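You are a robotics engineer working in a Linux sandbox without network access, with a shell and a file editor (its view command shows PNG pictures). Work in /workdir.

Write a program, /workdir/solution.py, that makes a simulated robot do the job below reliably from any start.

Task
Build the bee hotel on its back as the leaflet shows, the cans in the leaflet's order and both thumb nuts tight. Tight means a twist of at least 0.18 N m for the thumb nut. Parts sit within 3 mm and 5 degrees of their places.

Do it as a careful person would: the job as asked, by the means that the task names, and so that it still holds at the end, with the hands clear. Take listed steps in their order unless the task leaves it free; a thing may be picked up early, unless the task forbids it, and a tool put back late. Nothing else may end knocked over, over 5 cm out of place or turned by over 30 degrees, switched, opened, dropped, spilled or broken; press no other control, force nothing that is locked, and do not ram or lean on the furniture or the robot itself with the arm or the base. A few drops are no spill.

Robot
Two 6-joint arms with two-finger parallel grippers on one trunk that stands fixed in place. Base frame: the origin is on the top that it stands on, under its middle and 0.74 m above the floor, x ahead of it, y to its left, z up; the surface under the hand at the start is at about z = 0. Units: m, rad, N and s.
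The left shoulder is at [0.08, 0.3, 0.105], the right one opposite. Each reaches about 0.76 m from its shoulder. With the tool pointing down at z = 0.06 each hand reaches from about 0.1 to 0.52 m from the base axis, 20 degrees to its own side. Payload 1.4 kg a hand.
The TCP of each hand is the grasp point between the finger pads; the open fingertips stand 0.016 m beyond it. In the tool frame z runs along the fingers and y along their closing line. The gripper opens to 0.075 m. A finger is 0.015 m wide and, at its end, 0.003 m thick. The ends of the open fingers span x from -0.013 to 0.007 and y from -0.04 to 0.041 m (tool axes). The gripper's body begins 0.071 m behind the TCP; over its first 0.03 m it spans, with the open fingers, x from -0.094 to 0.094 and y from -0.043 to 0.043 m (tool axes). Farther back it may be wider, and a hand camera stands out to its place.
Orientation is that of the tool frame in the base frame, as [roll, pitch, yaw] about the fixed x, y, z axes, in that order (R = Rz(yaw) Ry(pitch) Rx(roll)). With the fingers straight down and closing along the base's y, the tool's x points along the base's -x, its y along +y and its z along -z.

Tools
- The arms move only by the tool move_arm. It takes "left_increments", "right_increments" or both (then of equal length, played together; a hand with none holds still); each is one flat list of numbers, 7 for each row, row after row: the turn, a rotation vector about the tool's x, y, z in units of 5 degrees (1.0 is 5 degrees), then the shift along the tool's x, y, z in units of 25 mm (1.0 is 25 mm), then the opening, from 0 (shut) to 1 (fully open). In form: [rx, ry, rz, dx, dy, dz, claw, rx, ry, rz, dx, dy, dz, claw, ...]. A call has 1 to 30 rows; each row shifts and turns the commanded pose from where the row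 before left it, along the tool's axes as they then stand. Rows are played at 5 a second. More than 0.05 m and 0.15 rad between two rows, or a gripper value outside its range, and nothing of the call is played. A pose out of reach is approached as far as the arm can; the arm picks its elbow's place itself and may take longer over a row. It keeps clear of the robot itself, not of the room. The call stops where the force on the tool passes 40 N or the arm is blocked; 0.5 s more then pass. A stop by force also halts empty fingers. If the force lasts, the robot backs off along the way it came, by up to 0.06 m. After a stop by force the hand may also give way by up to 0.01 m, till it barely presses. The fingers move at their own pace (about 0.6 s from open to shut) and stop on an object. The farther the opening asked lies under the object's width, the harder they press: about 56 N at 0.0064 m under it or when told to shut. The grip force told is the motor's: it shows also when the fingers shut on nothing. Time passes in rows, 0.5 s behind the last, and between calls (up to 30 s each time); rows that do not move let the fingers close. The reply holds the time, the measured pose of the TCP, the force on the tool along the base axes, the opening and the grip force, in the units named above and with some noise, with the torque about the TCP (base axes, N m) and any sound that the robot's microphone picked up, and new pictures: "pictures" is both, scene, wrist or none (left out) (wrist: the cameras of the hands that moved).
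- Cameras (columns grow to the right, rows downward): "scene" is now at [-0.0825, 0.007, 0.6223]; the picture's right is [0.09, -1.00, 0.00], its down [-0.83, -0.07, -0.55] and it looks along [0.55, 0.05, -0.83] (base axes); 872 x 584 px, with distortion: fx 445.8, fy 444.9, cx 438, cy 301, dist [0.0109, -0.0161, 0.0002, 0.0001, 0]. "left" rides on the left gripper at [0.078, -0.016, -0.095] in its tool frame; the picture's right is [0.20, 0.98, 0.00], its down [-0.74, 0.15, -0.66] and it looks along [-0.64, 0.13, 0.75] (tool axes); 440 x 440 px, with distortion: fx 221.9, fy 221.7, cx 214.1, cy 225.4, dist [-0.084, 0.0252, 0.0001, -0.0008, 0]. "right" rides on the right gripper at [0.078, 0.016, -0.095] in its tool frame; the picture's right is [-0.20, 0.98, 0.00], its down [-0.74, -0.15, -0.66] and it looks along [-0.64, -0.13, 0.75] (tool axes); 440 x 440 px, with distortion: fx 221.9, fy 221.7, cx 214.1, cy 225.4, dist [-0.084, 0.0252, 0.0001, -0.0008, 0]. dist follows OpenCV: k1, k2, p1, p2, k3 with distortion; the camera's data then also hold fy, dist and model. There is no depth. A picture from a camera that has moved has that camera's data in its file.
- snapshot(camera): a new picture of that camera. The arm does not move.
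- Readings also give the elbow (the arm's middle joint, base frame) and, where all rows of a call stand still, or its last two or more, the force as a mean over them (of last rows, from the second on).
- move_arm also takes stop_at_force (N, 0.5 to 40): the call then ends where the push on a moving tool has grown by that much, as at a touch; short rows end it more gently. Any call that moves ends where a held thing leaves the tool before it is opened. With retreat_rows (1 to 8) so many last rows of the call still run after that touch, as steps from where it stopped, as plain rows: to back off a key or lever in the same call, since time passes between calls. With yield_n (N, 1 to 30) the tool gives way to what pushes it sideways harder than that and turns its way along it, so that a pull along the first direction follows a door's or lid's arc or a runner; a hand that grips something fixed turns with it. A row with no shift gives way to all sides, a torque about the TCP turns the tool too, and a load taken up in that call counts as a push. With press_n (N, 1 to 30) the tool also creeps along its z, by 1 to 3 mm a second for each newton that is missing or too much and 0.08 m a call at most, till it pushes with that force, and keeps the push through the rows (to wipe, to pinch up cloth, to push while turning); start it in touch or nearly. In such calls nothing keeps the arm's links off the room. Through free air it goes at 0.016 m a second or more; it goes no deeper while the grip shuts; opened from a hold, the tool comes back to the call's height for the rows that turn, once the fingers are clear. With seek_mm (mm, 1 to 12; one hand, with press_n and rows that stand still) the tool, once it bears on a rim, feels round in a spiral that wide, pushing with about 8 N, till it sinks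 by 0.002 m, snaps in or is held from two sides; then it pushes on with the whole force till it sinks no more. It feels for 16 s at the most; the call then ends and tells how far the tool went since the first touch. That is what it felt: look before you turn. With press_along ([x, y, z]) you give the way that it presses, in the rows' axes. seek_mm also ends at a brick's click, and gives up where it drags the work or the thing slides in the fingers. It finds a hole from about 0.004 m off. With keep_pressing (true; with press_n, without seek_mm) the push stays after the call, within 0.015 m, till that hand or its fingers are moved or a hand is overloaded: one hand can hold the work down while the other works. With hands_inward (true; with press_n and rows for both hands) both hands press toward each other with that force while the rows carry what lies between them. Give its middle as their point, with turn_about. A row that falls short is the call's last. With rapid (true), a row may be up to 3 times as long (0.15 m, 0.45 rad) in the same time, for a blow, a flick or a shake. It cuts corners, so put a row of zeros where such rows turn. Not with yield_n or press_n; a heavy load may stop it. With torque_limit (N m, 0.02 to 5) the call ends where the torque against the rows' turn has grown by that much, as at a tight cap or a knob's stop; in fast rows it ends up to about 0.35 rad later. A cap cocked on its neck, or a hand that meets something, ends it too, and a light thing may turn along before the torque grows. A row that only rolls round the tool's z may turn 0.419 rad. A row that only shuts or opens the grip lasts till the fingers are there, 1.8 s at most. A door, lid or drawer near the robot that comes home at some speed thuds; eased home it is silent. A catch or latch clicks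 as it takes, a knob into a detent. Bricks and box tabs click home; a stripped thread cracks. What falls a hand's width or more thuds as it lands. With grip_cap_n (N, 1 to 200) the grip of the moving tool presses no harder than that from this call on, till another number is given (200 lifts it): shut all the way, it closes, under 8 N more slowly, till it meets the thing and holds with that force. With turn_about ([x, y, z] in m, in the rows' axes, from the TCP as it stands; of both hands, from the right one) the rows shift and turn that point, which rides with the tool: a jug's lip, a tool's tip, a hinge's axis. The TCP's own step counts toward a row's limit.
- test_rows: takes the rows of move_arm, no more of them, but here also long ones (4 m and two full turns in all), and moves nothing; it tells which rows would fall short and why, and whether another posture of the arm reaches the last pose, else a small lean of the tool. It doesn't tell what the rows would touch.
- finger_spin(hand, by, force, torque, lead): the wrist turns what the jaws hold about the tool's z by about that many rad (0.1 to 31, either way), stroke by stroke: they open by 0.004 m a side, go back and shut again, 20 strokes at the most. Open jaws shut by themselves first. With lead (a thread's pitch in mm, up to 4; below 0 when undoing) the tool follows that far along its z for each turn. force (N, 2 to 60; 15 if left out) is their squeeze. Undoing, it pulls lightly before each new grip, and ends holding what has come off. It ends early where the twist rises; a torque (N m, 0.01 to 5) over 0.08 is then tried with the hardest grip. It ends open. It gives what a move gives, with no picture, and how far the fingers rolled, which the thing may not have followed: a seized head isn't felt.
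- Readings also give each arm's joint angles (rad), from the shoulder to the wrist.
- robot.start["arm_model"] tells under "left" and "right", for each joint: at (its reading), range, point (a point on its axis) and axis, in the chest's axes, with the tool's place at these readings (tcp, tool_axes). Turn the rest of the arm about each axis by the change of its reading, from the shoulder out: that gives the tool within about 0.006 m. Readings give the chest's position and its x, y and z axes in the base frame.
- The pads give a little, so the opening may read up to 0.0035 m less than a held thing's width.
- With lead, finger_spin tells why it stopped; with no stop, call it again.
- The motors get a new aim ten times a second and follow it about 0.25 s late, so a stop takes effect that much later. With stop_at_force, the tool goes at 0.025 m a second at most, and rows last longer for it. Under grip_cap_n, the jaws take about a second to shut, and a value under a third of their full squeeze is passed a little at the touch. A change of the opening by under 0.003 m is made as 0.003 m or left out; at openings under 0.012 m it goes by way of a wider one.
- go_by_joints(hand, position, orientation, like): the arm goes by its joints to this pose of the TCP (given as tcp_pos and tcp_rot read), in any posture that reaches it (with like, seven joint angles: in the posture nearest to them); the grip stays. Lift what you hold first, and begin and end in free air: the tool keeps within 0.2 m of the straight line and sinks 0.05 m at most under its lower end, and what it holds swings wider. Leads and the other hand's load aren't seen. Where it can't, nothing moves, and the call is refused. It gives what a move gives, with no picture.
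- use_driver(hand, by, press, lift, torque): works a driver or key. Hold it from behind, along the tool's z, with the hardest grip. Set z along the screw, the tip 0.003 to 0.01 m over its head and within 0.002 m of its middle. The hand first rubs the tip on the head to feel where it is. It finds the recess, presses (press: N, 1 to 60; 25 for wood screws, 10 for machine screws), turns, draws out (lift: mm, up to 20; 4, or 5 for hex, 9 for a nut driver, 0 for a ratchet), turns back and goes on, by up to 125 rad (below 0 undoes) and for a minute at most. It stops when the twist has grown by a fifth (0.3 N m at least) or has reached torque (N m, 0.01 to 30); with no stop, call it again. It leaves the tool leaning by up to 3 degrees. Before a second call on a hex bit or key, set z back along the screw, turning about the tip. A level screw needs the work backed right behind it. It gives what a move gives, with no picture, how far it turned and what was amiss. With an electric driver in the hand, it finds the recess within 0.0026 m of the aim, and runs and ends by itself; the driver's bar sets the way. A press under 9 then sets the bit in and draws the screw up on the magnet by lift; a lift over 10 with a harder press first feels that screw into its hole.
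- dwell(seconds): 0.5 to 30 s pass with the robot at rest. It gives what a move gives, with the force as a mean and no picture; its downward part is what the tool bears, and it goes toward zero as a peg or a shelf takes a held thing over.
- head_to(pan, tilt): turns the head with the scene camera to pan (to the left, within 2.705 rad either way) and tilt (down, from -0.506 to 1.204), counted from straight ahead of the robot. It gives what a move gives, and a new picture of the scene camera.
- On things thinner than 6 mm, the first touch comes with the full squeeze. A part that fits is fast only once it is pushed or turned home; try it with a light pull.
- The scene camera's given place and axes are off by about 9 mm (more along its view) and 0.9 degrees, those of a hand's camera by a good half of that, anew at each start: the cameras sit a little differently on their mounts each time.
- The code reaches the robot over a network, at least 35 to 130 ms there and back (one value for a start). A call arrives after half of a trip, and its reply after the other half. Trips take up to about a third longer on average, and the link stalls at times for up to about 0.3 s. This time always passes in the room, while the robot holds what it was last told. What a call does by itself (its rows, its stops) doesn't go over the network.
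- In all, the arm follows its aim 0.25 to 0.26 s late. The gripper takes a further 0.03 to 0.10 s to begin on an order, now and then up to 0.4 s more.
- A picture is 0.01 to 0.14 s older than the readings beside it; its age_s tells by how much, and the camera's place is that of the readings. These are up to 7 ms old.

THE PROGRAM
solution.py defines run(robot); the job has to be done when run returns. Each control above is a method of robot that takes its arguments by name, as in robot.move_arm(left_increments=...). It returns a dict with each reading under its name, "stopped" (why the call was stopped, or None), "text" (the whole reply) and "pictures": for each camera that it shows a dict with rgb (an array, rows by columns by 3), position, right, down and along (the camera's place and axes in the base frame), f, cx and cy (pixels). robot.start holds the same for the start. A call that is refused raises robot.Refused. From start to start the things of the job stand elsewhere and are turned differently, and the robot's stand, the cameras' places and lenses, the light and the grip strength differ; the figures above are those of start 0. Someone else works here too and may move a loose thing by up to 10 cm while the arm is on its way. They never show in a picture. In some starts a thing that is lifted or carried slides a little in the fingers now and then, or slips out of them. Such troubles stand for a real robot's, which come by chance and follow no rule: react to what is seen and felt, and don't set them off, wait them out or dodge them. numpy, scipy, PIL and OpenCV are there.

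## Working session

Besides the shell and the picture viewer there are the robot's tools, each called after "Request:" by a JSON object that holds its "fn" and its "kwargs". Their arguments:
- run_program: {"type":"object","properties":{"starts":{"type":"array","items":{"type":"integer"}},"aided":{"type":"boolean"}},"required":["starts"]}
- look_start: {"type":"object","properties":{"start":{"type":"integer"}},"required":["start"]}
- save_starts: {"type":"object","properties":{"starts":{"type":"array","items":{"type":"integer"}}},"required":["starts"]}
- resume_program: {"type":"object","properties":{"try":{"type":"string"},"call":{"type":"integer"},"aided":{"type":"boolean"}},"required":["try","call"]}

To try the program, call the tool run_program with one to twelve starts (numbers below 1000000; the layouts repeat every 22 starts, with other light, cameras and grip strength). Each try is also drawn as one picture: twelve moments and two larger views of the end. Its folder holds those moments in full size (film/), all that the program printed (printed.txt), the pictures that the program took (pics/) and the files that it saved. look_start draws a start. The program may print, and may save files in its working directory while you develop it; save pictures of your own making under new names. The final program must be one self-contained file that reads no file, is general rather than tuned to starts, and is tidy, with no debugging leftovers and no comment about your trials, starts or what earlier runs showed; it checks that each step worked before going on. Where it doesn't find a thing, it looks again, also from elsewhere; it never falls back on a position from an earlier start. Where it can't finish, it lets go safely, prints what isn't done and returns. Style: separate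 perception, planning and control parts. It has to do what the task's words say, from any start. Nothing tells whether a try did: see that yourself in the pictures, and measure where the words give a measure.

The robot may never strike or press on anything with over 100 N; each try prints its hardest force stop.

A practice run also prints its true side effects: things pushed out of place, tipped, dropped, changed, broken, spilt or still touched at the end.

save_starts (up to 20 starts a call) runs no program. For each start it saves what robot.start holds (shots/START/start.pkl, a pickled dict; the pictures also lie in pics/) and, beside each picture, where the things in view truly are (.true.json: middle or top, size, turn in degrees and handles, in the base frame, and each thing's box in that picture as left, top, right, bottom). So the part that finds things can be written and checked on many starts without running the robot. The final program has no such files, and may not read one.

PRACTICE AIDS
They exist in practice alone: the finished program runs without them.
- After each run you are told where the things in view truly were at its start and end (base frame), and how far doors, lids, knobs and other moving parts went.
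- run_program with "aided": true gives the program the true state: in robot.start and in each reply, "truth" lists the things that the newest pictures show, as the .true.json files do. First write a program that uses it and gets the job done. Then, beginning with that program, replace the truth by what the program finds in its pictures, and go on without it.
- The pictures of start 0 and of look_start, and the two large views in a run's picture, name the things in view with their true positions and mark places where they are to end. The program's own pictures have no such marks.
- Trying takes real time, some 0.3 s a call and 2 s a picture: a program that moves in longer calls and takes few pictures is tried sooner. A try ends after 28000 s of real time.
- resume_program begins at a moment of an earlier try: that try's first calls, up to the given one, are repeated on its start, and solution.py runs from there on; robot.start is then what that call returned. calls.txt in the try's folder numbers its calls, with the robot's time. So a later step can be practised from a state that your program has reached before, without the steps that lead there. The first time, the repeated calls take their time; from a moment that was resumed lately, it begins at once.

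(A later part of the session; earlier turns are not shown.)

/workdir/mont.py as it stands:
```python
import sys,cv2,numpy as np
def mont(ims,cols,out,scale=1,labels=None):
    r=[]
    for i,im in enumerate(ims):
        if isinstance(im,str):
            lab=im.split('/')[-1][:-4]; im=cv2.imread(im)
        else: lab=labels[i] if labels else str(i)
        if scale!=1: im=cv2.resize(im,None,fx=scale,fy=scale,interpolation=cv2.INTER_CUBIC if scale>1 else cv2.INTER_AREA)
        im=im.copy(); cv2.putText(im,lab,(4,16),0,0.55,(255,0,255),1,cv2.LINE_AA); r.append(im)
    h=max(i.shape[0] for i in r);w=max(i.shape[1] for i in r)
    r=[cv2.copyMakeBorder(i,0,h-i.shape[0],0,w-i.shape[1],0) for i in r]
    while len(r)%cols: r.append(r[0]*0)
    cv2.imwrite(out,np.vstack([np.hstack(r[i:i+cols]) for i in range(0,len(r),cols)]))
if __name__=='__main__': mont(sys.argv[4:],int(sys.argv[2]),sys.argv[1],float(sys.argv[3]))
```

View /workdir/tmp/a.png

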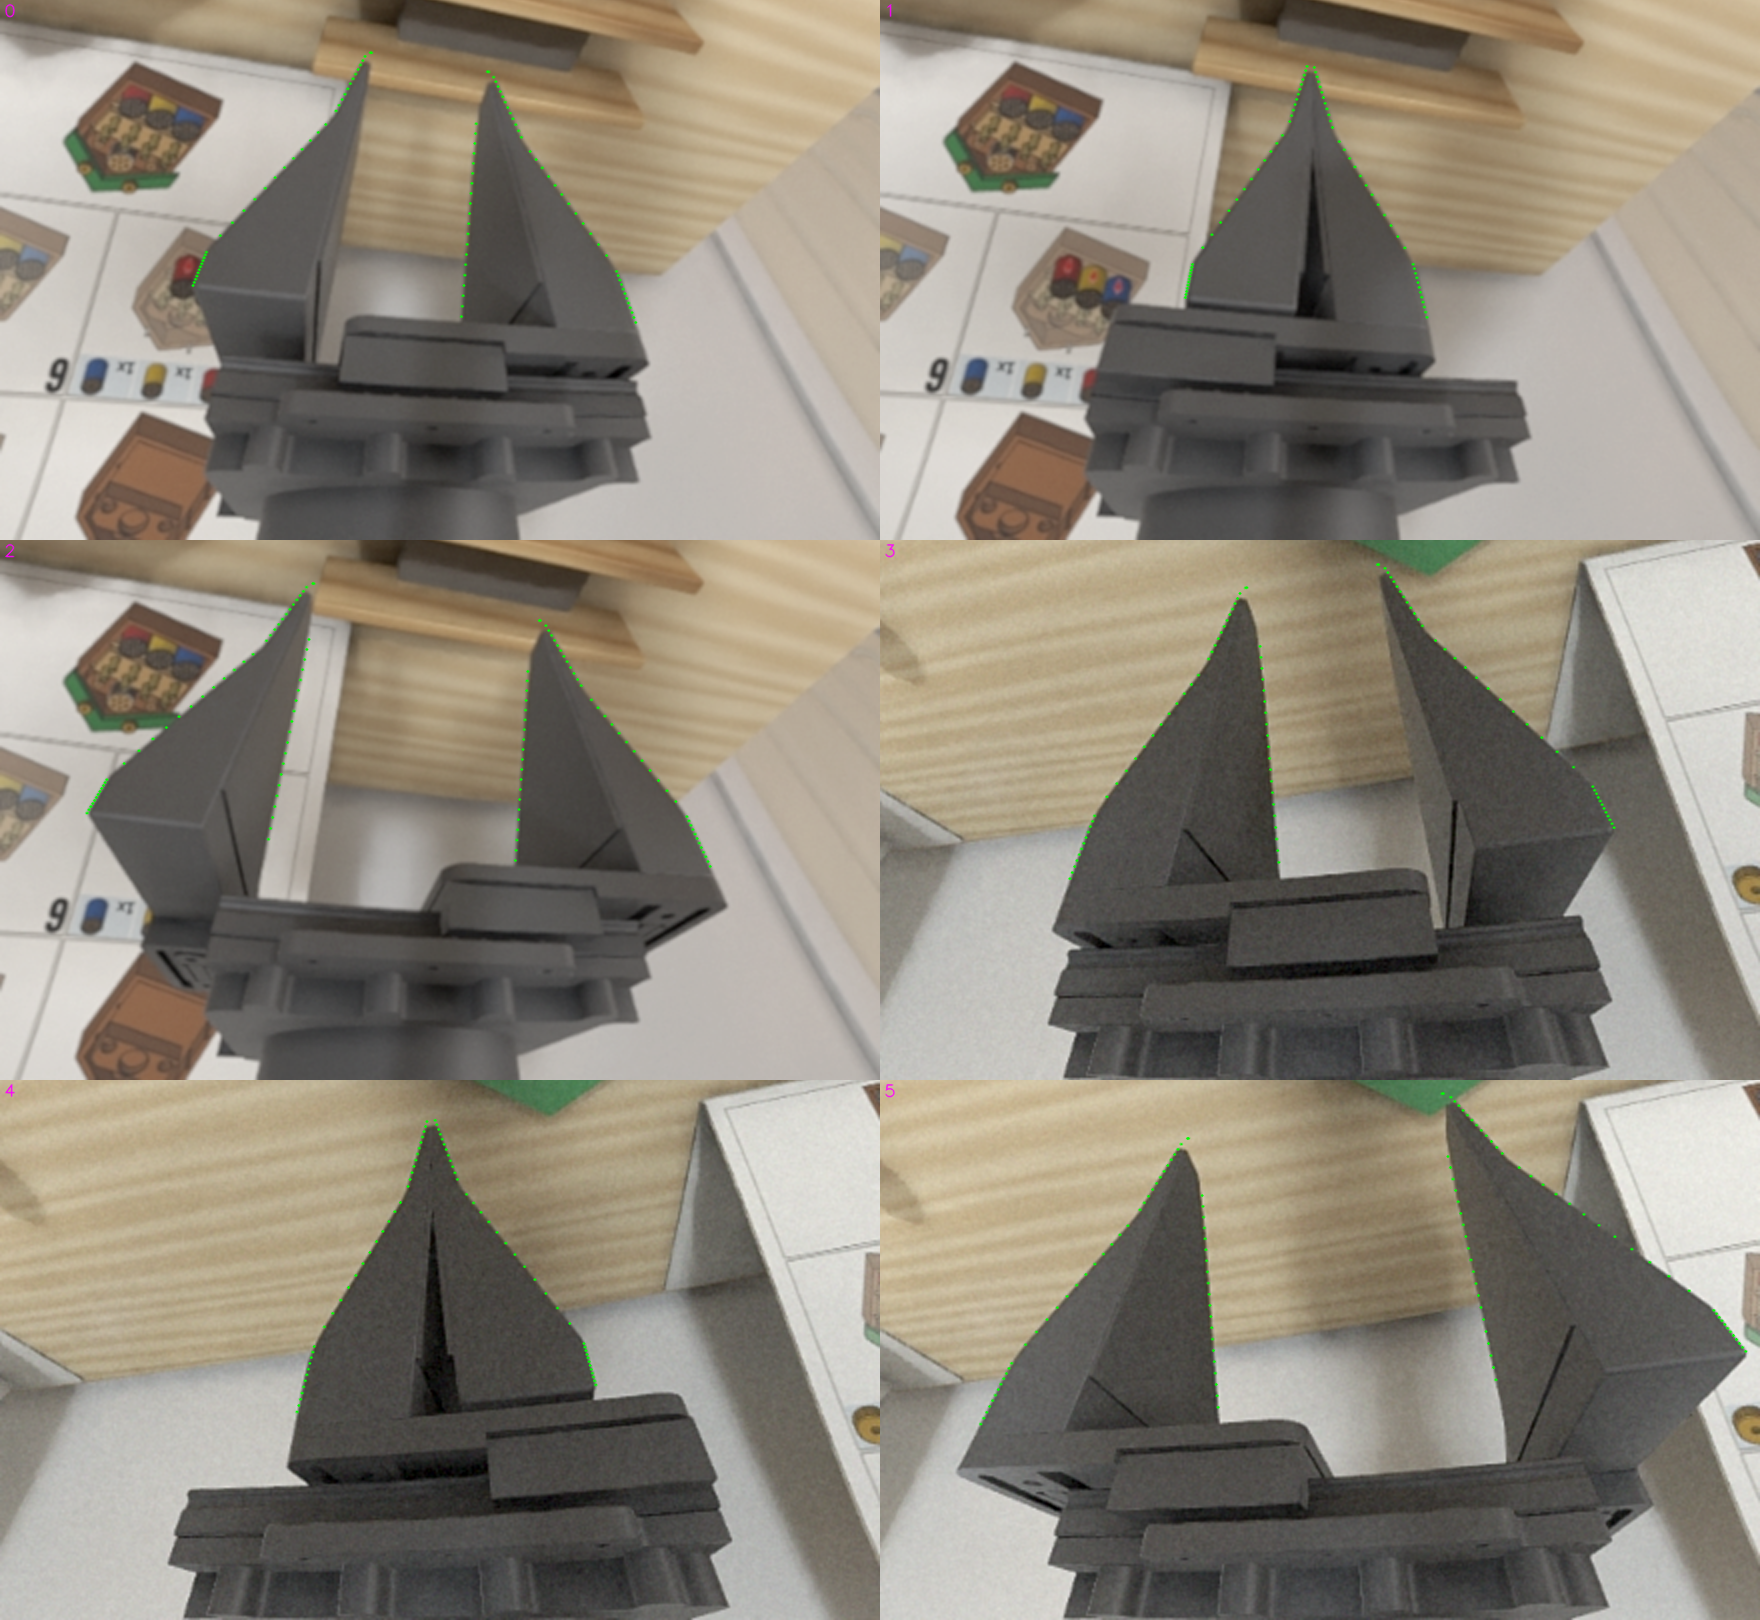

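```bash
cd /workdir; ls; ls src runs tmp; cat kin.py; cat src/*.py
```

```text
__pycache__
an1.py
an2.py
an3.py
an4.py
an5.py
an6.py
an7.py
an8.py
an9.py
ba.py
dev.py
kin.py
models_dev.py
mont.py
pics
runs
shots
solution.py
src
start0
tmp
zoom.py
runs:
003_start0
004_start0
004_start1
004_start2
005_start0
005_start1
005_start10

src:
a_geometry.py
b_shape.py
d_view.py

tmp:
a.png
b.png
fingers.pkl
frameviews.pkl
kin.pkl
leaf.png
m0.png
m1.png
m2.png
m3.png
m4.png
m5.png
mounts.pkl
tab.png
import numpy as np
from scipy.spatial.transform import Rotation as Rot
def rv(v): return Rot.from_rotvec(v).as_matrix()
def lg(R): return Rot.from_matrix(R).as_rotvec()
def T_(R=np.eye(3),p=(0,0,0)):
    T=np.eye(4);T[:3,:3]=R;T[:3,3]=p;return T
def inv(T): return T_(T[:3,:3].T,-T[:3,:3].T@T[:3,3])
J=[0,1,3,4,5,6]
class Chain:
    def __init__(s,start,hand):
        m=start['arm_model'][hand]; c=np.array(start['chest position'])
        s.at=np.array(m['at'])[J]; s.rng=np.array(m['range'])[J]
        s.pt=np.array(m['point'])[J]+c; a=np.array(m['axis'])[J]; s.ax=a/np.linalg.norm(a,axis=1)[:,None]
        s.T0=T_(Rot.from_matrix(np.array(m['tool_axes']).T).as_matrix(),np.array(m['tcp'])+c)
    def fk(s,q,jac=False):
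        T=np.eye(4);A=[];P=[]
        for i in range(6):
            A.append(T[:3,:3]@s.ax[i]);P.append(T[:3,:3]@s.pt[i]+T[:3,3])
            R=rv(s.ax[i]*(q[i]-s.at[i])); T=T@T_(R,s.pt[i]-R@s.pt[i])
        T=T@s.T0
        if not jac: return T
        A=np.array(A);P=np.array(P)
        return T,np.vstack([np.cross(A,T[:3,3]-P).T,A.T]),P
    def ik(s,T,q0):
        q=np.array(q0,float)
        for k in range(60):
            F,Jm,_=s.fk(q,True)
            e=np.r_[T[:3,3]-F[:3,3],0.2*lg(T[:3,:3]@F[:3,:3].T)]; Jm[3:]*=0.2
            if np.linalg.norm(e)<1e-5: break
            d=np.linalg.solve(Jm.T@Jm+1e-5*np.eye(6),Jm.T@e); d*=min(1,0.4/np.abs(d).max())
            q=np.clip(q+d,s.rng[:,0],s.rng[:,1])
        return q,np.linalg.norm(e)
def pose(r,h): return T_(Rot.from_euler('xyz',r[h+'_tcp_rot']).as_matrix(),r[h+'_tcp_pos'])
def down(p,yaw=0,pitch=0):
    "yaw: heading of the camera's look; pitch: fingers lean forward"
    return T_(rv([0,0,yaw])@rv([0,-pitch,0])@np.diag([-1.,1,-1]),p)
def rows(A,B,claw,step=0.03,astep=0.12):
    d=B[:3,3]-A[:3,3]; w=lg(A[:3,:3].T@B[:3,:3])
    n=max(1,int(np.ceil(max(np.linalg.norm(d)/step,np.linalg.norm(w)/astep))))
    out=[]
    for i in range(n):
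        R=A[:3,:3]@rv(w*i/n)
        out.append(list(w/n/np.radians(5))+list(R.T@d/n/0.025)+[claw])
    return out
import itertools
import math

import cv2
import numpy as np
from scipy import ndimage
from scipy.spatial import ConvexHull
from scipy.spatial.transform import Rotation

# ======================================================================================
# Geometry. Lengths are in mm and angles in rad; a pose is a 4 x 4 matrix, and a twist
# is a small change of a pose in its own axes: three turns, then three shifts.
# ======================================================================================

DEG = math.pi / 180
UP = np.array([0.0, 0.0, 1.0])


def turn(vector):
    return cv2.Rodrigues(np.asarray(vector, float))[0]


def turn_vector(matrix):
    return Rotation.from_matrix(matrix).as_rotvec()


def pose_of(rotation=None, place=(0, 0, 0)):
    pose = np.eye(4)
    if rotation is not None:
        pose[:3, :3] = rotation
    pose[:3, 3] = place
    return pose


def level_pose(x, y, z=0.0, yaw=0.0):
    return pose_of(turn([0, 0, yaw]), (x, y, z))


def inverse(pose):
    return pose_of(pose[:3, :3].T, -pose[:3, :3].T @ pose[:3, 3])


def apply(pose, points):
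    return np.asarray(points, float) @ pose[:3, :3].T + pose[:3, 3]


def shifted(pose, shift):
    return pose_of(pose[:3, :3], pose[:3, 3] + shift)


def twisted(pose, twist):
    return pose @ pose_of(turn(twist[:3]), twist[3:])


def twist_between(start, end):
    step = inverse(start) @ end
    return np.r_[turn_vector(step[:3, :3]), step[:3, 3]]


def skew(v):
    return np.array([[0, -v[2], v[1]], [v[2], 0, -v[0]], [-v[1], v[0], 0]])


def adjoint(pose):
    """Carries a twist from a child's axes to its parent's; pose is the child in the parent."""
    rotation = pose[:3, :3]
    return np.block([[rotation, np.zeros((3, 3))], [skew(pose[:3, 3]) @ rotation, rotation]])


def unit(vectors):
    return vectors / np.maximum(np.linalg.norm(vectors, axis=-1, keepdims=True), 1e-12)


def wrap(angle, period=2 * math.pi):
    return (angle + period / 2) % period - period / 2


def yaw_of(pose):
    return math.atan2(pose[1, 0], pose[0, 0])


def lean_of(pose):
    return math.acos(min(1.0, max(-1.0, pose[2, 2])))


def circle(radius, count, centre=(0, 0)):
    angles = np.arange(count) * 2 * math.pi / count
    return np.c_[np.cos(angles), np.sin(angles)] * radius + centre


def rectangle(x0, x1, y0, y1):
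    return np.array([(x0, y0), (x1, y0), (x1, y1), (x0, y1)], float)


def at_height(outline, z):
    outline = np.asarray(outline, float).reshape(-1, 2)
    return np.c_[outline, np.full(len(outline), float(z))]


class Solid:
    """A convex body, given by its corners."""

    def __init__(self, corners):
        self.corners = np.asarray(corners, float)
        self.planes = np.unique(ConvexHull(self.corners).equations.round(5), axis=0)
        self.centre = (self.corners.min(0) + self.corners.max(0)) / 2
        self.radius = np.linalg.norm(self.corners - self.centre, axis=1).max()

    @classmethod
    def prism(cls, outline, bottom, top):
        return cls(np.vstack([at_height(outline, bottom), at_height(outline, top)]))

    def distance(self, points):
        """A lower bound of the distance to each point; below zero inside."""
        return (points @ self.planes[:, :3].T + self.planes[:, 3]).max(-1)

    def hides(self, eye, points, margin):
        """Whether the body, grown by margin, lies between the eye and each point."""
        gap = self.planes[:, :3] @ eye + self.planes[:, 3] - margin
        rate = (points - eye) @ self.planes[:, :3].T
        reach = -gap / np.where(np.abs(rate) < 1e-9, 1e-9, rate)
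        enter = np.where(rate < 0, reach, 0).max(1)
        leave = np.where(rate >= 0, reach, 1).min(1)
        return np.maximum(enter, 0) < np.minimum(leave, 1)


class Shape:
    """The model of a part: convex solids, and the edges that a camera sees on it."""

    def __init__(self):
        self.solids, self.rods, self.strokes = [], [], []

    def add_stroke(self, points, tangents, weight, dark=0):
        """dark is 1 where the left of the stroke, seen from above, is the darker side."""
        self.strokes.append((points, tangents, weight, dark))

    def add_line(self, start, end, weight=1.0, count=None):
        start, end = np.asarray(start, float), np.asarray(end, float)
        count = count or max(2, min(24, int(np.linalg.norm(end - start) / 4)))
        points = start + np.outer((np.arange(count) + 1) / (count + 1), end - start)
        self.add_stroke(points, np.tile(unit(end - start), (count, 1)), weight)

    def add_outline(self, outline, z, weight=1.0):
        corners = at_height(outline, z)
        for start, end in zip(corners, np.roll(corners, -1, 0)):
            self.add_line(start, end, weight)

    def add_ring(self, centre, radius, z, weight=1.0, dark=0):
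        spokes = circle(1, 12 if radius < 4.5 else 24 if radius < 15 else 40)
        tangents = at_height(spokes @ [[0, 1], [-1, 0]], 0)
        self.add_stroke(at_height(spokes * radius + centre, z), tangents, weight, dark)

    def add_prism(self, outline, bottom, top, foot_weight=0.5):
        self.solids.append(Solid.prism(outline, bottom, top))
        self.add_outline(outline, top)
        self.add_outline(outline, bottom, foot_weight)
        for x, y in outline:
            self.add_line((x, y, bottom), (x, y, top))

    def add_rod(self, centre, radius, bottom, top, foot_weight=1.0):
        self.solids.append(Solid.prism(circle(radius, 16, centre), bottom, top))
        self.rods.append((np.asarray(centre, float), radius, bottom, top))
        self.add_ring(centre, radius, top)
        if foot_weight:
            self.add_ring(centre, radius, bottom, foot_weight)

    def edges(self, eye):
        """Points, tangents, weights, dark sides and stroke numbers of all edges, seen from eye."""
        strokes = list(self.strokes)
        for centre, radius, bottom, top in self.rods:
            away = eye[:2] - centre
            half = math.acos(min(1.0, radius / max(np.linalg.norm(away), 1e-6)))
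            count = max(3, int((top - bottom) / 4))
            heights = bottom + (top - bottom) * (np.arange(count) + 1) / (count + 1)
            for angle in math.atan2(away[1], away[0]) + np.array([-half, half]):
                rim = centre + radius * np.array([math.cos(angle), math.sin(angle)])
                strokes.append((np.c_[np.tile(rim, (count, 1)), heights], np.tile(UP, (count, 1)), 1.0, 0))
        sizes = [len(stroke[0]) for stroke in strokes]
        return (np.vstack([stroke[0] for stroke in strokes]), np.vstack([stroke[1] for stroke in strokes]),
                np.repeat([stroke[2] for stroke in strokes], sizes),
                np.repeat([stroke[3] for stroke in strokes], sizes), np.repeat(np.arange(len(strokes)), sizes))


# ======================================================================================
# Perception: pictures
# ======================================================================================

def sample(image, pixels):
    """Bilinear values of an image at pixels of any shape (..., 2)."""
    flat = np.asarray(pixels, np.float32).reshape(-1, 2)
    padded = np.zeros((-(-len(flat) // 512) * 512 or 512, 2), np.float32)
    padded[:len(flat)] = flat
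    values = cv2.remap(image, padded.reshape(-1, 512, 2), None, cv2.INTER_LINEAR, borderMode=cv2.BORDER_REPLICATE)
    return values.reshape((-1,) + image.shape[2:])[:len(flat)].reshape(np.shape(pixels)[:-1] + image.shape[2:])


class View:
    """One picture with its lens, and the camera's pose as the robot reads it."""

    def __init__(self, camera, picture):
        self.camera = camera
        self.rgb = np.asarray(picture["rgb"])[..., :3]
        self.image = self.rgb.astype(np.float32)
        self.size = np.array(self.rgb.shape[1::-1])
        self.focal = np.array([picture["f"], picture.get("fy", picture["f"])], float)
        self.centre = np.array([picture["cx"], picture["cy"]], float)
        self.lens = np.array(picture.get("dist", np.zeros(5)), float)
        axes = np.array([picture["right"], picture["down"], picture["along"]]).T
        self.read_pose = pose_of(Rotation.from_matrix(axes).as_matrix(), np.array(picture["position"]) * 1000)
        self.gradients = {}

    def project(self, points):
        """Pixels of points that are given in the camera's axes."""
        depth = np.maximum(points[..., 2], 1.0)
        x, y = np.clip(points[..., 0] / depth, -2, 2), np.clip(points[..., 1] / depth, -2, 2)
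        k1, k2, p1, p2, k3 = self.lens
        r2 = x * x + y * y
        gain = 1 + r2 * (k1 + r2 * (k2 + r2 * k3))
        return np.stack([x * gain + 2 * p1 * x * y + p2 * (r2 + 2 * x * x),
                         y * gain + 2 * p2 * x * y + p1 * (r2 + 2 * y * y)], -1) * self.focal + self.centre

    def rays(self, pixels):
        pixels = np.asarray(pixels, float)
        rays = np.concatenate([(pixels - self.centre) / self.focal, np.ones(pixels.shape[:-1] + (1,))], -1)
        for _ in range(8):
            rays[..., :2] += (pixels - self.project(rays)) / self.focal
        return rays

    def shows(self, points, border=3):
        pixels = self.project(points)
        ahead = points[..., 2] > np.maximum(10, 0.55 * np.linalg.norm(points[..., :2], axis=-1))
        return ahead & (pixels > border).all(-1) & (pixels < self.size - 1 - border).all(-1)

    def gradient(self, blur):
        """The colour gradients along columns and rows, relative to the local brightness."""
        if blur not in self.gradients:
            smooth = cv2.GaussianBlur(self.image, (0, 0), blur)
            level = cv2.GaussianBlur(self.image.mean(2), (0, 0), 5)[..., None] + 25
            self.gradients[blur] = [cv2.Sobel(smooth, -1, dx, 1 - dx, ksize=3, scale=(blur + 0.5) / 8) / level
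                                    for dx in (1, 0)]
        return self.gradients[blur]

    def contrast(self, pixels, normals, dark, blur):
        """How strong an edge across each normal is; with dark set, only one that darkens that way."""
        along_u, along_v = (sample(image, pixels) for image in self.gradient(blur))
        across = along_u * normals[..., :1] + along_v * normals[..., 1:]
        mean = across.mean(-1, keepdims=True)
        strength = np.sqrt(mean[..., 0] ** 2 + 6 * ((across - mean) ** 2).mean(-1))
        return np.where(dark * mean[..., 0] > 0, 0, strength)


class Outline:
    """The visible edge points of one part in one view, for finding that part's pose."""

    def __init__(self, view, shape, pose, blockers):
        """pose is the part in the camera's axes; blockers are (solid, its pose there, margin)."""
        self.view = view
        eye = inverse(pose)[:3, 3]
        points, tangents, weights, dark, strokes = shape.edges(eye)
        seen = apply(pose, points)
        keep = view.shows(seen)
        for solid in shape.solids:
            keep[keep] = ~solid.hides(eye, points[keep], -0.25)
        self.unblocked = int(keep.sum())
        for solid, place, margin in blockers:
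            back = inverse(place)
            keep[keep] = ~solid.hides(back[:3, 3], apply(back, seen[keep]), margin)
        self.kept = np.flatnonzero(keep)
        self.points, self.tangents, self.weights, self.dark, self.strokes = (
            values[keep] for values in (points, tangents, weights, dark, strokes))

    def project(self, pose):
        """Pixels and normals of the points, and how a twist of the part moves each along its normal."""
        seen = apply(pose, self.points)
        pixels = self.view.project(seen)
        slopes = np.stack([(self.view.project(seen + 0.01 * axis) - pixels) / 0.01 for axis in pose[:3, :3].T], -1)
        along = unit(np.einsum("nij,nj->ni", slopes, self.tangents))
        normals = np.c_[along[:, 1], -along[:, 0]]
        pull = np.einsum("ni,nij->nj", normals, slopes)
        return pixels, normals, np.c_[np.cross(self.points, pull), pull]

    def match(self, pose, reach):
        """Each point's distance to the nearest good edge, its weight, and its slopes."""
        pixels, normals, slopes = self.project(pose)
        steps = np.arange(-math.ceil(2 * reach + 1), math.ceil(2 * reach + 1) + 0.1, 0.5)
        along = np.c_[-normals[:, 1], normals[:, 0]]
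        spots = pixels[:, None] + steps[:, None] * normals[:, None]
        strength = sum(self.view.contrast(spots + side * along[:, None], normals[:, None], self.dark[:, None], 0.6)
                       for side in (-1, 0, 1)) / 3
        before, here, after = strength[:, :-2], strength[:, 1:-1], strength[:, 2:]
        peaks = (here >= before) & (here > after)
        merit = peaks * here / (here + 0.06) * np.exp(-0.5 * (steps[1:-1] / reach) ** 2)
        rows, best = np.arange(len(pixels)), merit.argmax(1)
        before, here, after = before[rows, best], here[rows, best], after[rows, best]
        offsets = steps[1:-1][best] + 0.25 * (before - after) / np.minimum(before - 2 * here + after, -1e-9)
        trust = peaks[rows, best] * here ** 2 / (here ** 2 + 0.03 ** 2)
        return np.clip(offsets, steps[0], steps[-1]), trust, slopes
```

View /workdir/start0/pics/000_scene.png

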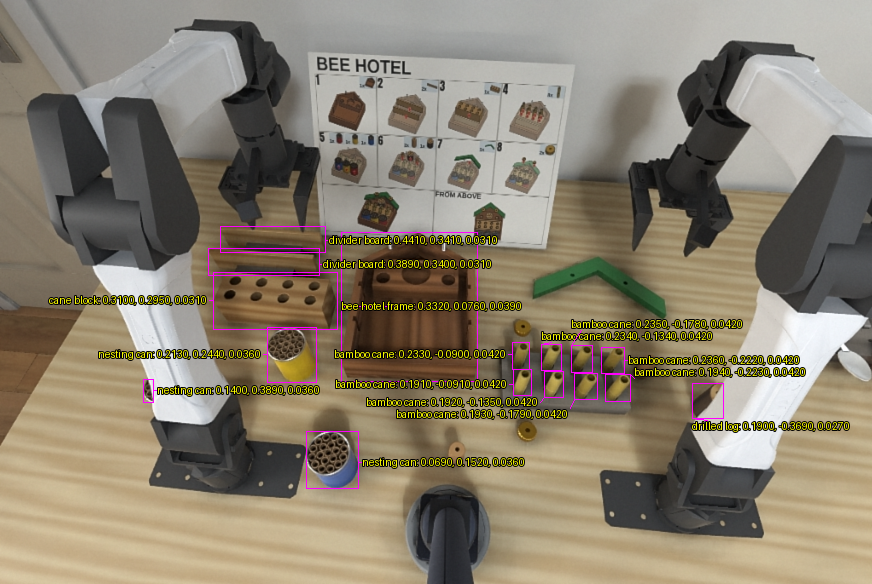

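```bash
cd /workdir; cat dev.py ba.py models_dev.py; cat an5.py
```

```text
import glob,pickle,json,sys
import numpy as np
exec(compile(''.join(open(f).read() for f in sorted(glob.glob('/workdir/src/*.py'))),'all','exec'))
np.set_printoptions(precision=2,suppress=True,linewidth=220)
from mont import mont
def draw(view,items,s=2,gam=0.75):
    im=(255*(view.rgb[:,:,::-1]/255.)**gam).astype(np.uint8)
    im=cv2.resize(im,None,fx=s,fy=s,interpolation=cv2.INTER_CUBIC)
    for px,col in items:
        for p in px: cv2.circle(im,tuple(np.round(((p+0.5)*s-0.5)*16).astype(int).tolist()),12,col,-1,cv2.LINE_AA,4)
    return im
def rpose(r,h): return pose_of(Rotation.from_euler('xyz',r[h+'_tcp_rot']).as_matrix(),np.array(r[h+'_tcp_pos'])*1e3)
def nominal_mounts():
    out={}
    for h in ('left','right'):
        Ms=[]
        for s in range(22):
            d=pickle.load(open(f'/workdir/shots/{s}/start.pkl','rb')); Ms.append(inverse(rpose(d,h))@View(h,d['pictures'][h]).read_pose)
        out[h]=twisted(Ms[0],np.mean([twist_between(Ms[0],M) for M in Ms],0))
    return out
from dev import *
def bundle(groups,D,build,reaches,prior,dprior=None,verbose=True,fixed=(),blockers=lambda g,v,pose:[]):
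    """groups: dicts with pose (part in camera), pose0, views [(view,arg)]; build(D,arg)->Shape; prior: sigma of twist (6) or callable giving info"""
    keys=[k for k in D if k not in fixed]; D=dict(D); D0=dict(D)
    for reach in reaches:
        S=np.zeros((len(keys),)*2); g_=np.zeros(len(keys)); back=[]; cache={}; allr=[]
        for g in groups:
            Js=[];Jd=[];rs=[];ws=[];ts=[]
            for v,arg in g['views']:
                if arg not in cache: cache[arg]=(build(D,arg),[build({**D,k:D[k]+0.01},arg) for k in keys])
                sh,pert=cache[arg]
                o=Outline(v,sh,g['pose'],blockers(g,v,g['pose']))
                if len(o.points)<5: continue
                off,tr,J=o.match(g['pose'],reach); eye=inverse(g['pose'])[:3,3]
                cols=[]
                for p in pert:
                    P=p.edges(eye)[0]
                    cols.append(((P[o.kept]-o.points)/0.01*J[:,3:]).sum(1) if len(P)==len(sh.edges(eye)[0]) else np.zeros(len(off)))
                Js.append(J);Jd.append(np.array(cols).reshape(len(keys),len(off)).T);rs.append(off);ts.append(tr);ws.append(tr*o.weights)
            if not Js: back.append(None); g['score']=0; g['n']=0; continue
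            J=np.vstack(Js);Jd=np.vstack(Jd);r=np.concatenate(rs);w0=np.concatenate(ws);tr=np.concatenate(ts)
            Pi=prior(g) if callable(prior) else np.diag(1/np.array(prior)**2); e=twist_between(g['pose'],g['pose0']); d=np.zeros(6)
            for it in range(4):
                w=w0/(1+((r-J@d)/(0.4*reach))**2)**2/0.5**2
                A=J.T@(w[:,None]*J)+Pi; d=np.linalg.solve(A,J.T@(w*r)+Pi@e)
            g['score']=float((tr*np.exp(-0.5*((r-J@d)/0.6)**2)).mean()); g['n']=len(r); g['cov']=np.linalg.inv(A)
            use=g.get('use',1)*(g['score']>g.get('min',0))
            B=J.T@(w[:,None]*Jd); Ai=np.linalg.inv(A)
            S+=use*(Jd.T@(w[:,None]*Jd)-B.T@Ai@B); g_+=use*(Jd.T@(w*r)-B.T@d); back.append((d,Ai@B*use))
        dp=np.array([1/(dprior or {}).get(k,5.)**2 for k in keys])
        dd=np.linalg.solve(S+np.diag(dp),g_+dp*np.array([D0[k]-D[k] for k in keys])) if keys else np.zeros(0)
        for k,x in zip(keys,dd): D[k]+=x
        for g,b in zip(groups,back):
            if b: g['pose']=twisted(g['pose'],b[0]-b[1]@dd)
    if verbose and keys: print('score',np.round(np.mean([g['score'] for g in groups]),3),' '.join('%s=%.2f(%.2f)'%(k,D[k],s) for k,s in zip(keys,np.sqrt(np.diag(np.linalg.inv(S+np.diag(dp)))))))
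    return D
def search(view,o,pose,R,blur=1.5,top=3):
    px,n,J=o.project(pose); k=max(1,len(px)//120); px=px[::k];n=n[::k];dk=o.dark[::k]
    st=np.arange(-R,R+.1,1.5); sh=np.stack(np.meshgrid(st,st),-1)
    c=view.contrast(px+sh[:,:,None],n,dk,blur); sc=(c/(c+0.08)).mean(-1)
    pk=np.argwhere(sc==ndimage.maximum_filter(sc,5)); pk=pk[np.argsort(-sc[tuple(pk.T)])][:top]
    return [(sh[tuple(p)],sc[tuple(p)]) for p in pk],n,J[::k]
from ba import *
M=pickle.load(open('/workdir/tmp/mounts.pkl','rb'))
def finger_solids(w):
    out=[]
    for s in (-1,1):
        P=lambda L:[(x,s*(w/2+u),z) for x,u,z in L]
        out.append(Solid(P([(7.6,0,16),(-8,0,16),(7.6,2.5,16),(-8,2.5,16),(7.6,0,-11),(7.6,7,-11),(-26,0,-11),(-26,7,-11)])))
        out.append(Solid(P([(7.6,0,-11),(7.6,7,-11),(-26,0,-11),(-26,7,-11),(8,0,-75),(8,24,-50),(8,24,-75),(-55,0,-50),(-55,24,-50),(-60,0,-75),(-60,24,-75)])))
    out.append(Solid.prism(rectangle(-94,12,-62,62),-200,-62))
    return out
FD=dict(H=57,X0=-126.5,W=97,Xs=59.2,X1=127,Wi=85,Xi=-114.6,Xsi=52.9,Xai=112.2,s1=-54.5,s2=12,sw=4.3,Ws=90,Hb=42,Xh=35.4,Yh=54.6,rh=11.5,XH=47,rH=24,Xst=89.1,Yst=45.2,rs=3,Hs=77,Hf=10,Xb=17,Yb=70.6,Xc=76)
def frame(d,arg=None):
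    globals().update({'_'+k:v for k,v in d.items()}); sh=Shape()
    outer=np.array([(_X0,-_W),(_Xs,-_W),(_X1,0),(_Xs,_W),(_X0,_W)]); inner=np.array([(_Xi,-_Wi),(_Xsi,-_Wi),(_Xai,0),(_Xsi,_Wi),(_Xi,_Wi)])
    for i in range(5):
        j=(i+1)%5; sh.solids.append(Solid.prism([outer[i],outer[j],inner[j],inner[i]],0,_H))
        sh.add_line((*outer[i],_H),(*outer[j],_H),count=20); sh.add_line((*outer[i],0),(*outer[j],0),.5,count=20); sh.add_line((*outer[i],0),(*outer[i],_H),count=8)
        if i in(1,2,4): sh.add_line((*inner[i],_H),(*inner[j],_H),count=20)
        sh.add_line((*inner[i],_Hf),(*inner[j],_Hf),0.05,count=10)
    for s in (-1,1):
        xs=[_Xi,_s1-_sw,_s1+_sw,_s2-_sw,_s2+_sw,_Xsi]
        for k in (0,2,4): sh.add_line((xs[k],s*_Wi,_H),(xs[k+1],s*_Wi,_H),count=10)
        for k in (1,3):
            sh.add_line((xs[k],s*_Ws,_H),(xs[k+1],s*_Ws,_H),count=3)
            for x in xs[k:k+2]:
                sh.add_line((x,s*_Wi,_H),(x,s*_Ws,_H),count=2); sh.add_line((x,s*_Wi,_Hf),(x,s*_Wi,_H),count=6)
        sh.add_ring((_Xh,s*_Yh),_rh,_Hb); sh.add_rod((_Xst,s*_Yst),_rs,_H,_Hs,0)
        sh.add_line((_Xb,s*_Yb,_Hb),(55,s*_Yb,_Hb),count=6)
    sh.add_ring((_XH,0),_rH,_Hb); sh.add_line((_Xb,-_Yb,_Hb),(_Xb,_Yb,_Hb),.3,count=16); sh.add_line((_Xc,-45,_Hb),(_Xc,45,_Hb),count=12)
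    sh.solids.append(Solid.prism(rectangle(_Xb,_Xc,-_Yb,_Yb),0,_Hb))
    return sh
from ba import *
M=pickle.load(open('tmp/mounts.pkl','rb'))
D=dict(w0=0,w19=0,w38=0,w56=0,uf=0,ue=0,Uf=0,Ue=0,Ut=2.6,zt=16,xt=7,xf=-8,ut=2.6,xe=-48,x1=6,u1=5,z1=-12,x2=9,u2=20,z2=-55,x3=11,u3=18,z3=-64,X1=6,U1=5,Z1=-12,X2=9,U2=20,Z2=-55,X3=11,U3=19,Z3=-64)
def build(d,arg):
    h,w=arg; w0=w; w=w+d.get('w%d'%w,0); sh=Shape(); m=1 if h=='left' else -1
    for side,K in ((-m,[(d['x1'],d['u1'],d['z1']),(d['x2'],d['u2'],d['z2']),(d['x3'],d['u3'],d['z3'])]),(m,[(d['X1'],d['U1'],d['Z1']),(d['X2'],d['U2'],d['Z2']),(d['X3'],d['U3'],d['Z3'])])):
        P=lambda x,u,z:np.array([x,side*(w/2+u),z])
        ut,uf,ue=(d['Ut'],d['Uf'],d['Ue']) if side==m else (d['ut'],d['uf'],d['ue']); line=[(d['xt'],ut,d['zt'])]+K
        for a,b in zip(line,line[1:]): sh.add_line(P(*a),P(*b),count=12)
        if w0>60 or (side==m and w0>10):
            sh.add_line(P(d['xf'],uf,12),P(d['xe'],ue,-40),count=20)
        if w0>10: sh.add_line(P(d['xt'],ut-1.7,d['zt']),P(d['xt'],ut-.7,d['zt']),count=2,weight=2)
    return sh
if __name__=='__main__':
  # first guess of the kinks: on the rays of the hand-picked pixels
  d0=pickle.load(open('shots/0/start.pkl','rb')); v=View('left',d0['pictures']['left'])
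  C=shifted(M['left'],[5.2,.6,-2.2])
  for names,uv,x in ((('x1','u1','z1'),(131,223),6),(('x2','u2','z2'),(54,288),9),(('x3','u3','z3'),(44,306),10),(('X1','U1','Z1'),(293,248),6),(('X2','U2','Z2'),(340,304),9),(('X3','U3','Z3'),(354,335),10)):
    r=C[:3,:3]@v.rays(np.array(uv,float)); p=C[:3,3]+r*(x-C[0,3])/r[0]
    for n,a in zip(names,(p[0],abs(p[1])-37.5,p[2])): D[n]=a
  groups=[]
  for s in (0,1,10):
    L=pickle.load(open(f'runs/005_start{s}/log.pkl','rb'))
    for h in M:
        rs=[r for r in L[2:21:2] if r['hand']==h]+[r for r in L[30:] if r['hand']==h][:2]
        groups.append(dict(h=h,s=s,views=[(View(h,r['pictures'][h]),(h,round(r[h+'_gripper_width']*1e3))) for r in rs]))
    del L
  for s in range(2,22):
    d0=pickle.load(open(f'shots/{s}/start.pkl','rb'))
    for h in M: groups.append(dict(h=h,s=s,views=[(View(h,d0['pictures'][h]),(h,75))]))
  pr=[.006]*3+[5,5,5]
  for g in groups:
    g['pose0']=inverse(M[g['h']]); best=None
    v,arg=[x for x in g['views'] if x[1][1]==75][0]; sh=build(D,arg)
    o=Outline(v,sh,g['pose0'],[])
    G=np.stack(np.meshgrid(*[np.arange(-14,14.1,1.5)]*3),-1).reshape(-1,3)
    _,n,_=o.project(g['pose0'])
    px=v.project(apply(g['pose0'],o.points[::2]+G[:,None])); c=v.contrast(px,n[::2],0,2.0); sc=(c/(c+.15)).mean(1)
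    g['pose']=twisted(g['pose0'],np.r_[0,0,0,G[sc.argmax()]])
  def prior(g):
    A=adjoint(M[g['h']]); return np.linalg.inv(A@np.diag(np.array(pr)**2)@A.T)
  bundle(groups,D,build,[4,3],prior,fixed=D)
  D=bundle(groups,D,build,[4,4,3,3,2,2,2,2,1.5,1.5,1.5,1,1,1,1],prior,dprior={k:20 for k in D},fixed=['z3','Z3','w19','w38','w56'])
  T=np.array([np.r_[twist_between(M[g['h']],inverse(g['pose']))[:3]/DEG,inverse(g['pose'])[:3,3]-M[g['h']][:3,3],g['score']] for g in groups])
  print(T[:10],T.mean(0),T.std(0),np.abs(T).max(0),np.sort(T[:,-1])[:6])
  g=groups[0]; ims=[draw(v,[(Outline(v,build(D,a),g['pose'],[]).project(g['pose'])[0],(0,255,0))])[340:] for g in groups[:2] for v,a in g['views'][1:5:2]+g['views'][4:5]]
  mont(ims,2,'tmp/a.png')
  pickle.dump((D,{(g['s'],g['h']):inverse(g['pose']) for g in groups}),open('tmp/fingers.pkl','wb'))
```

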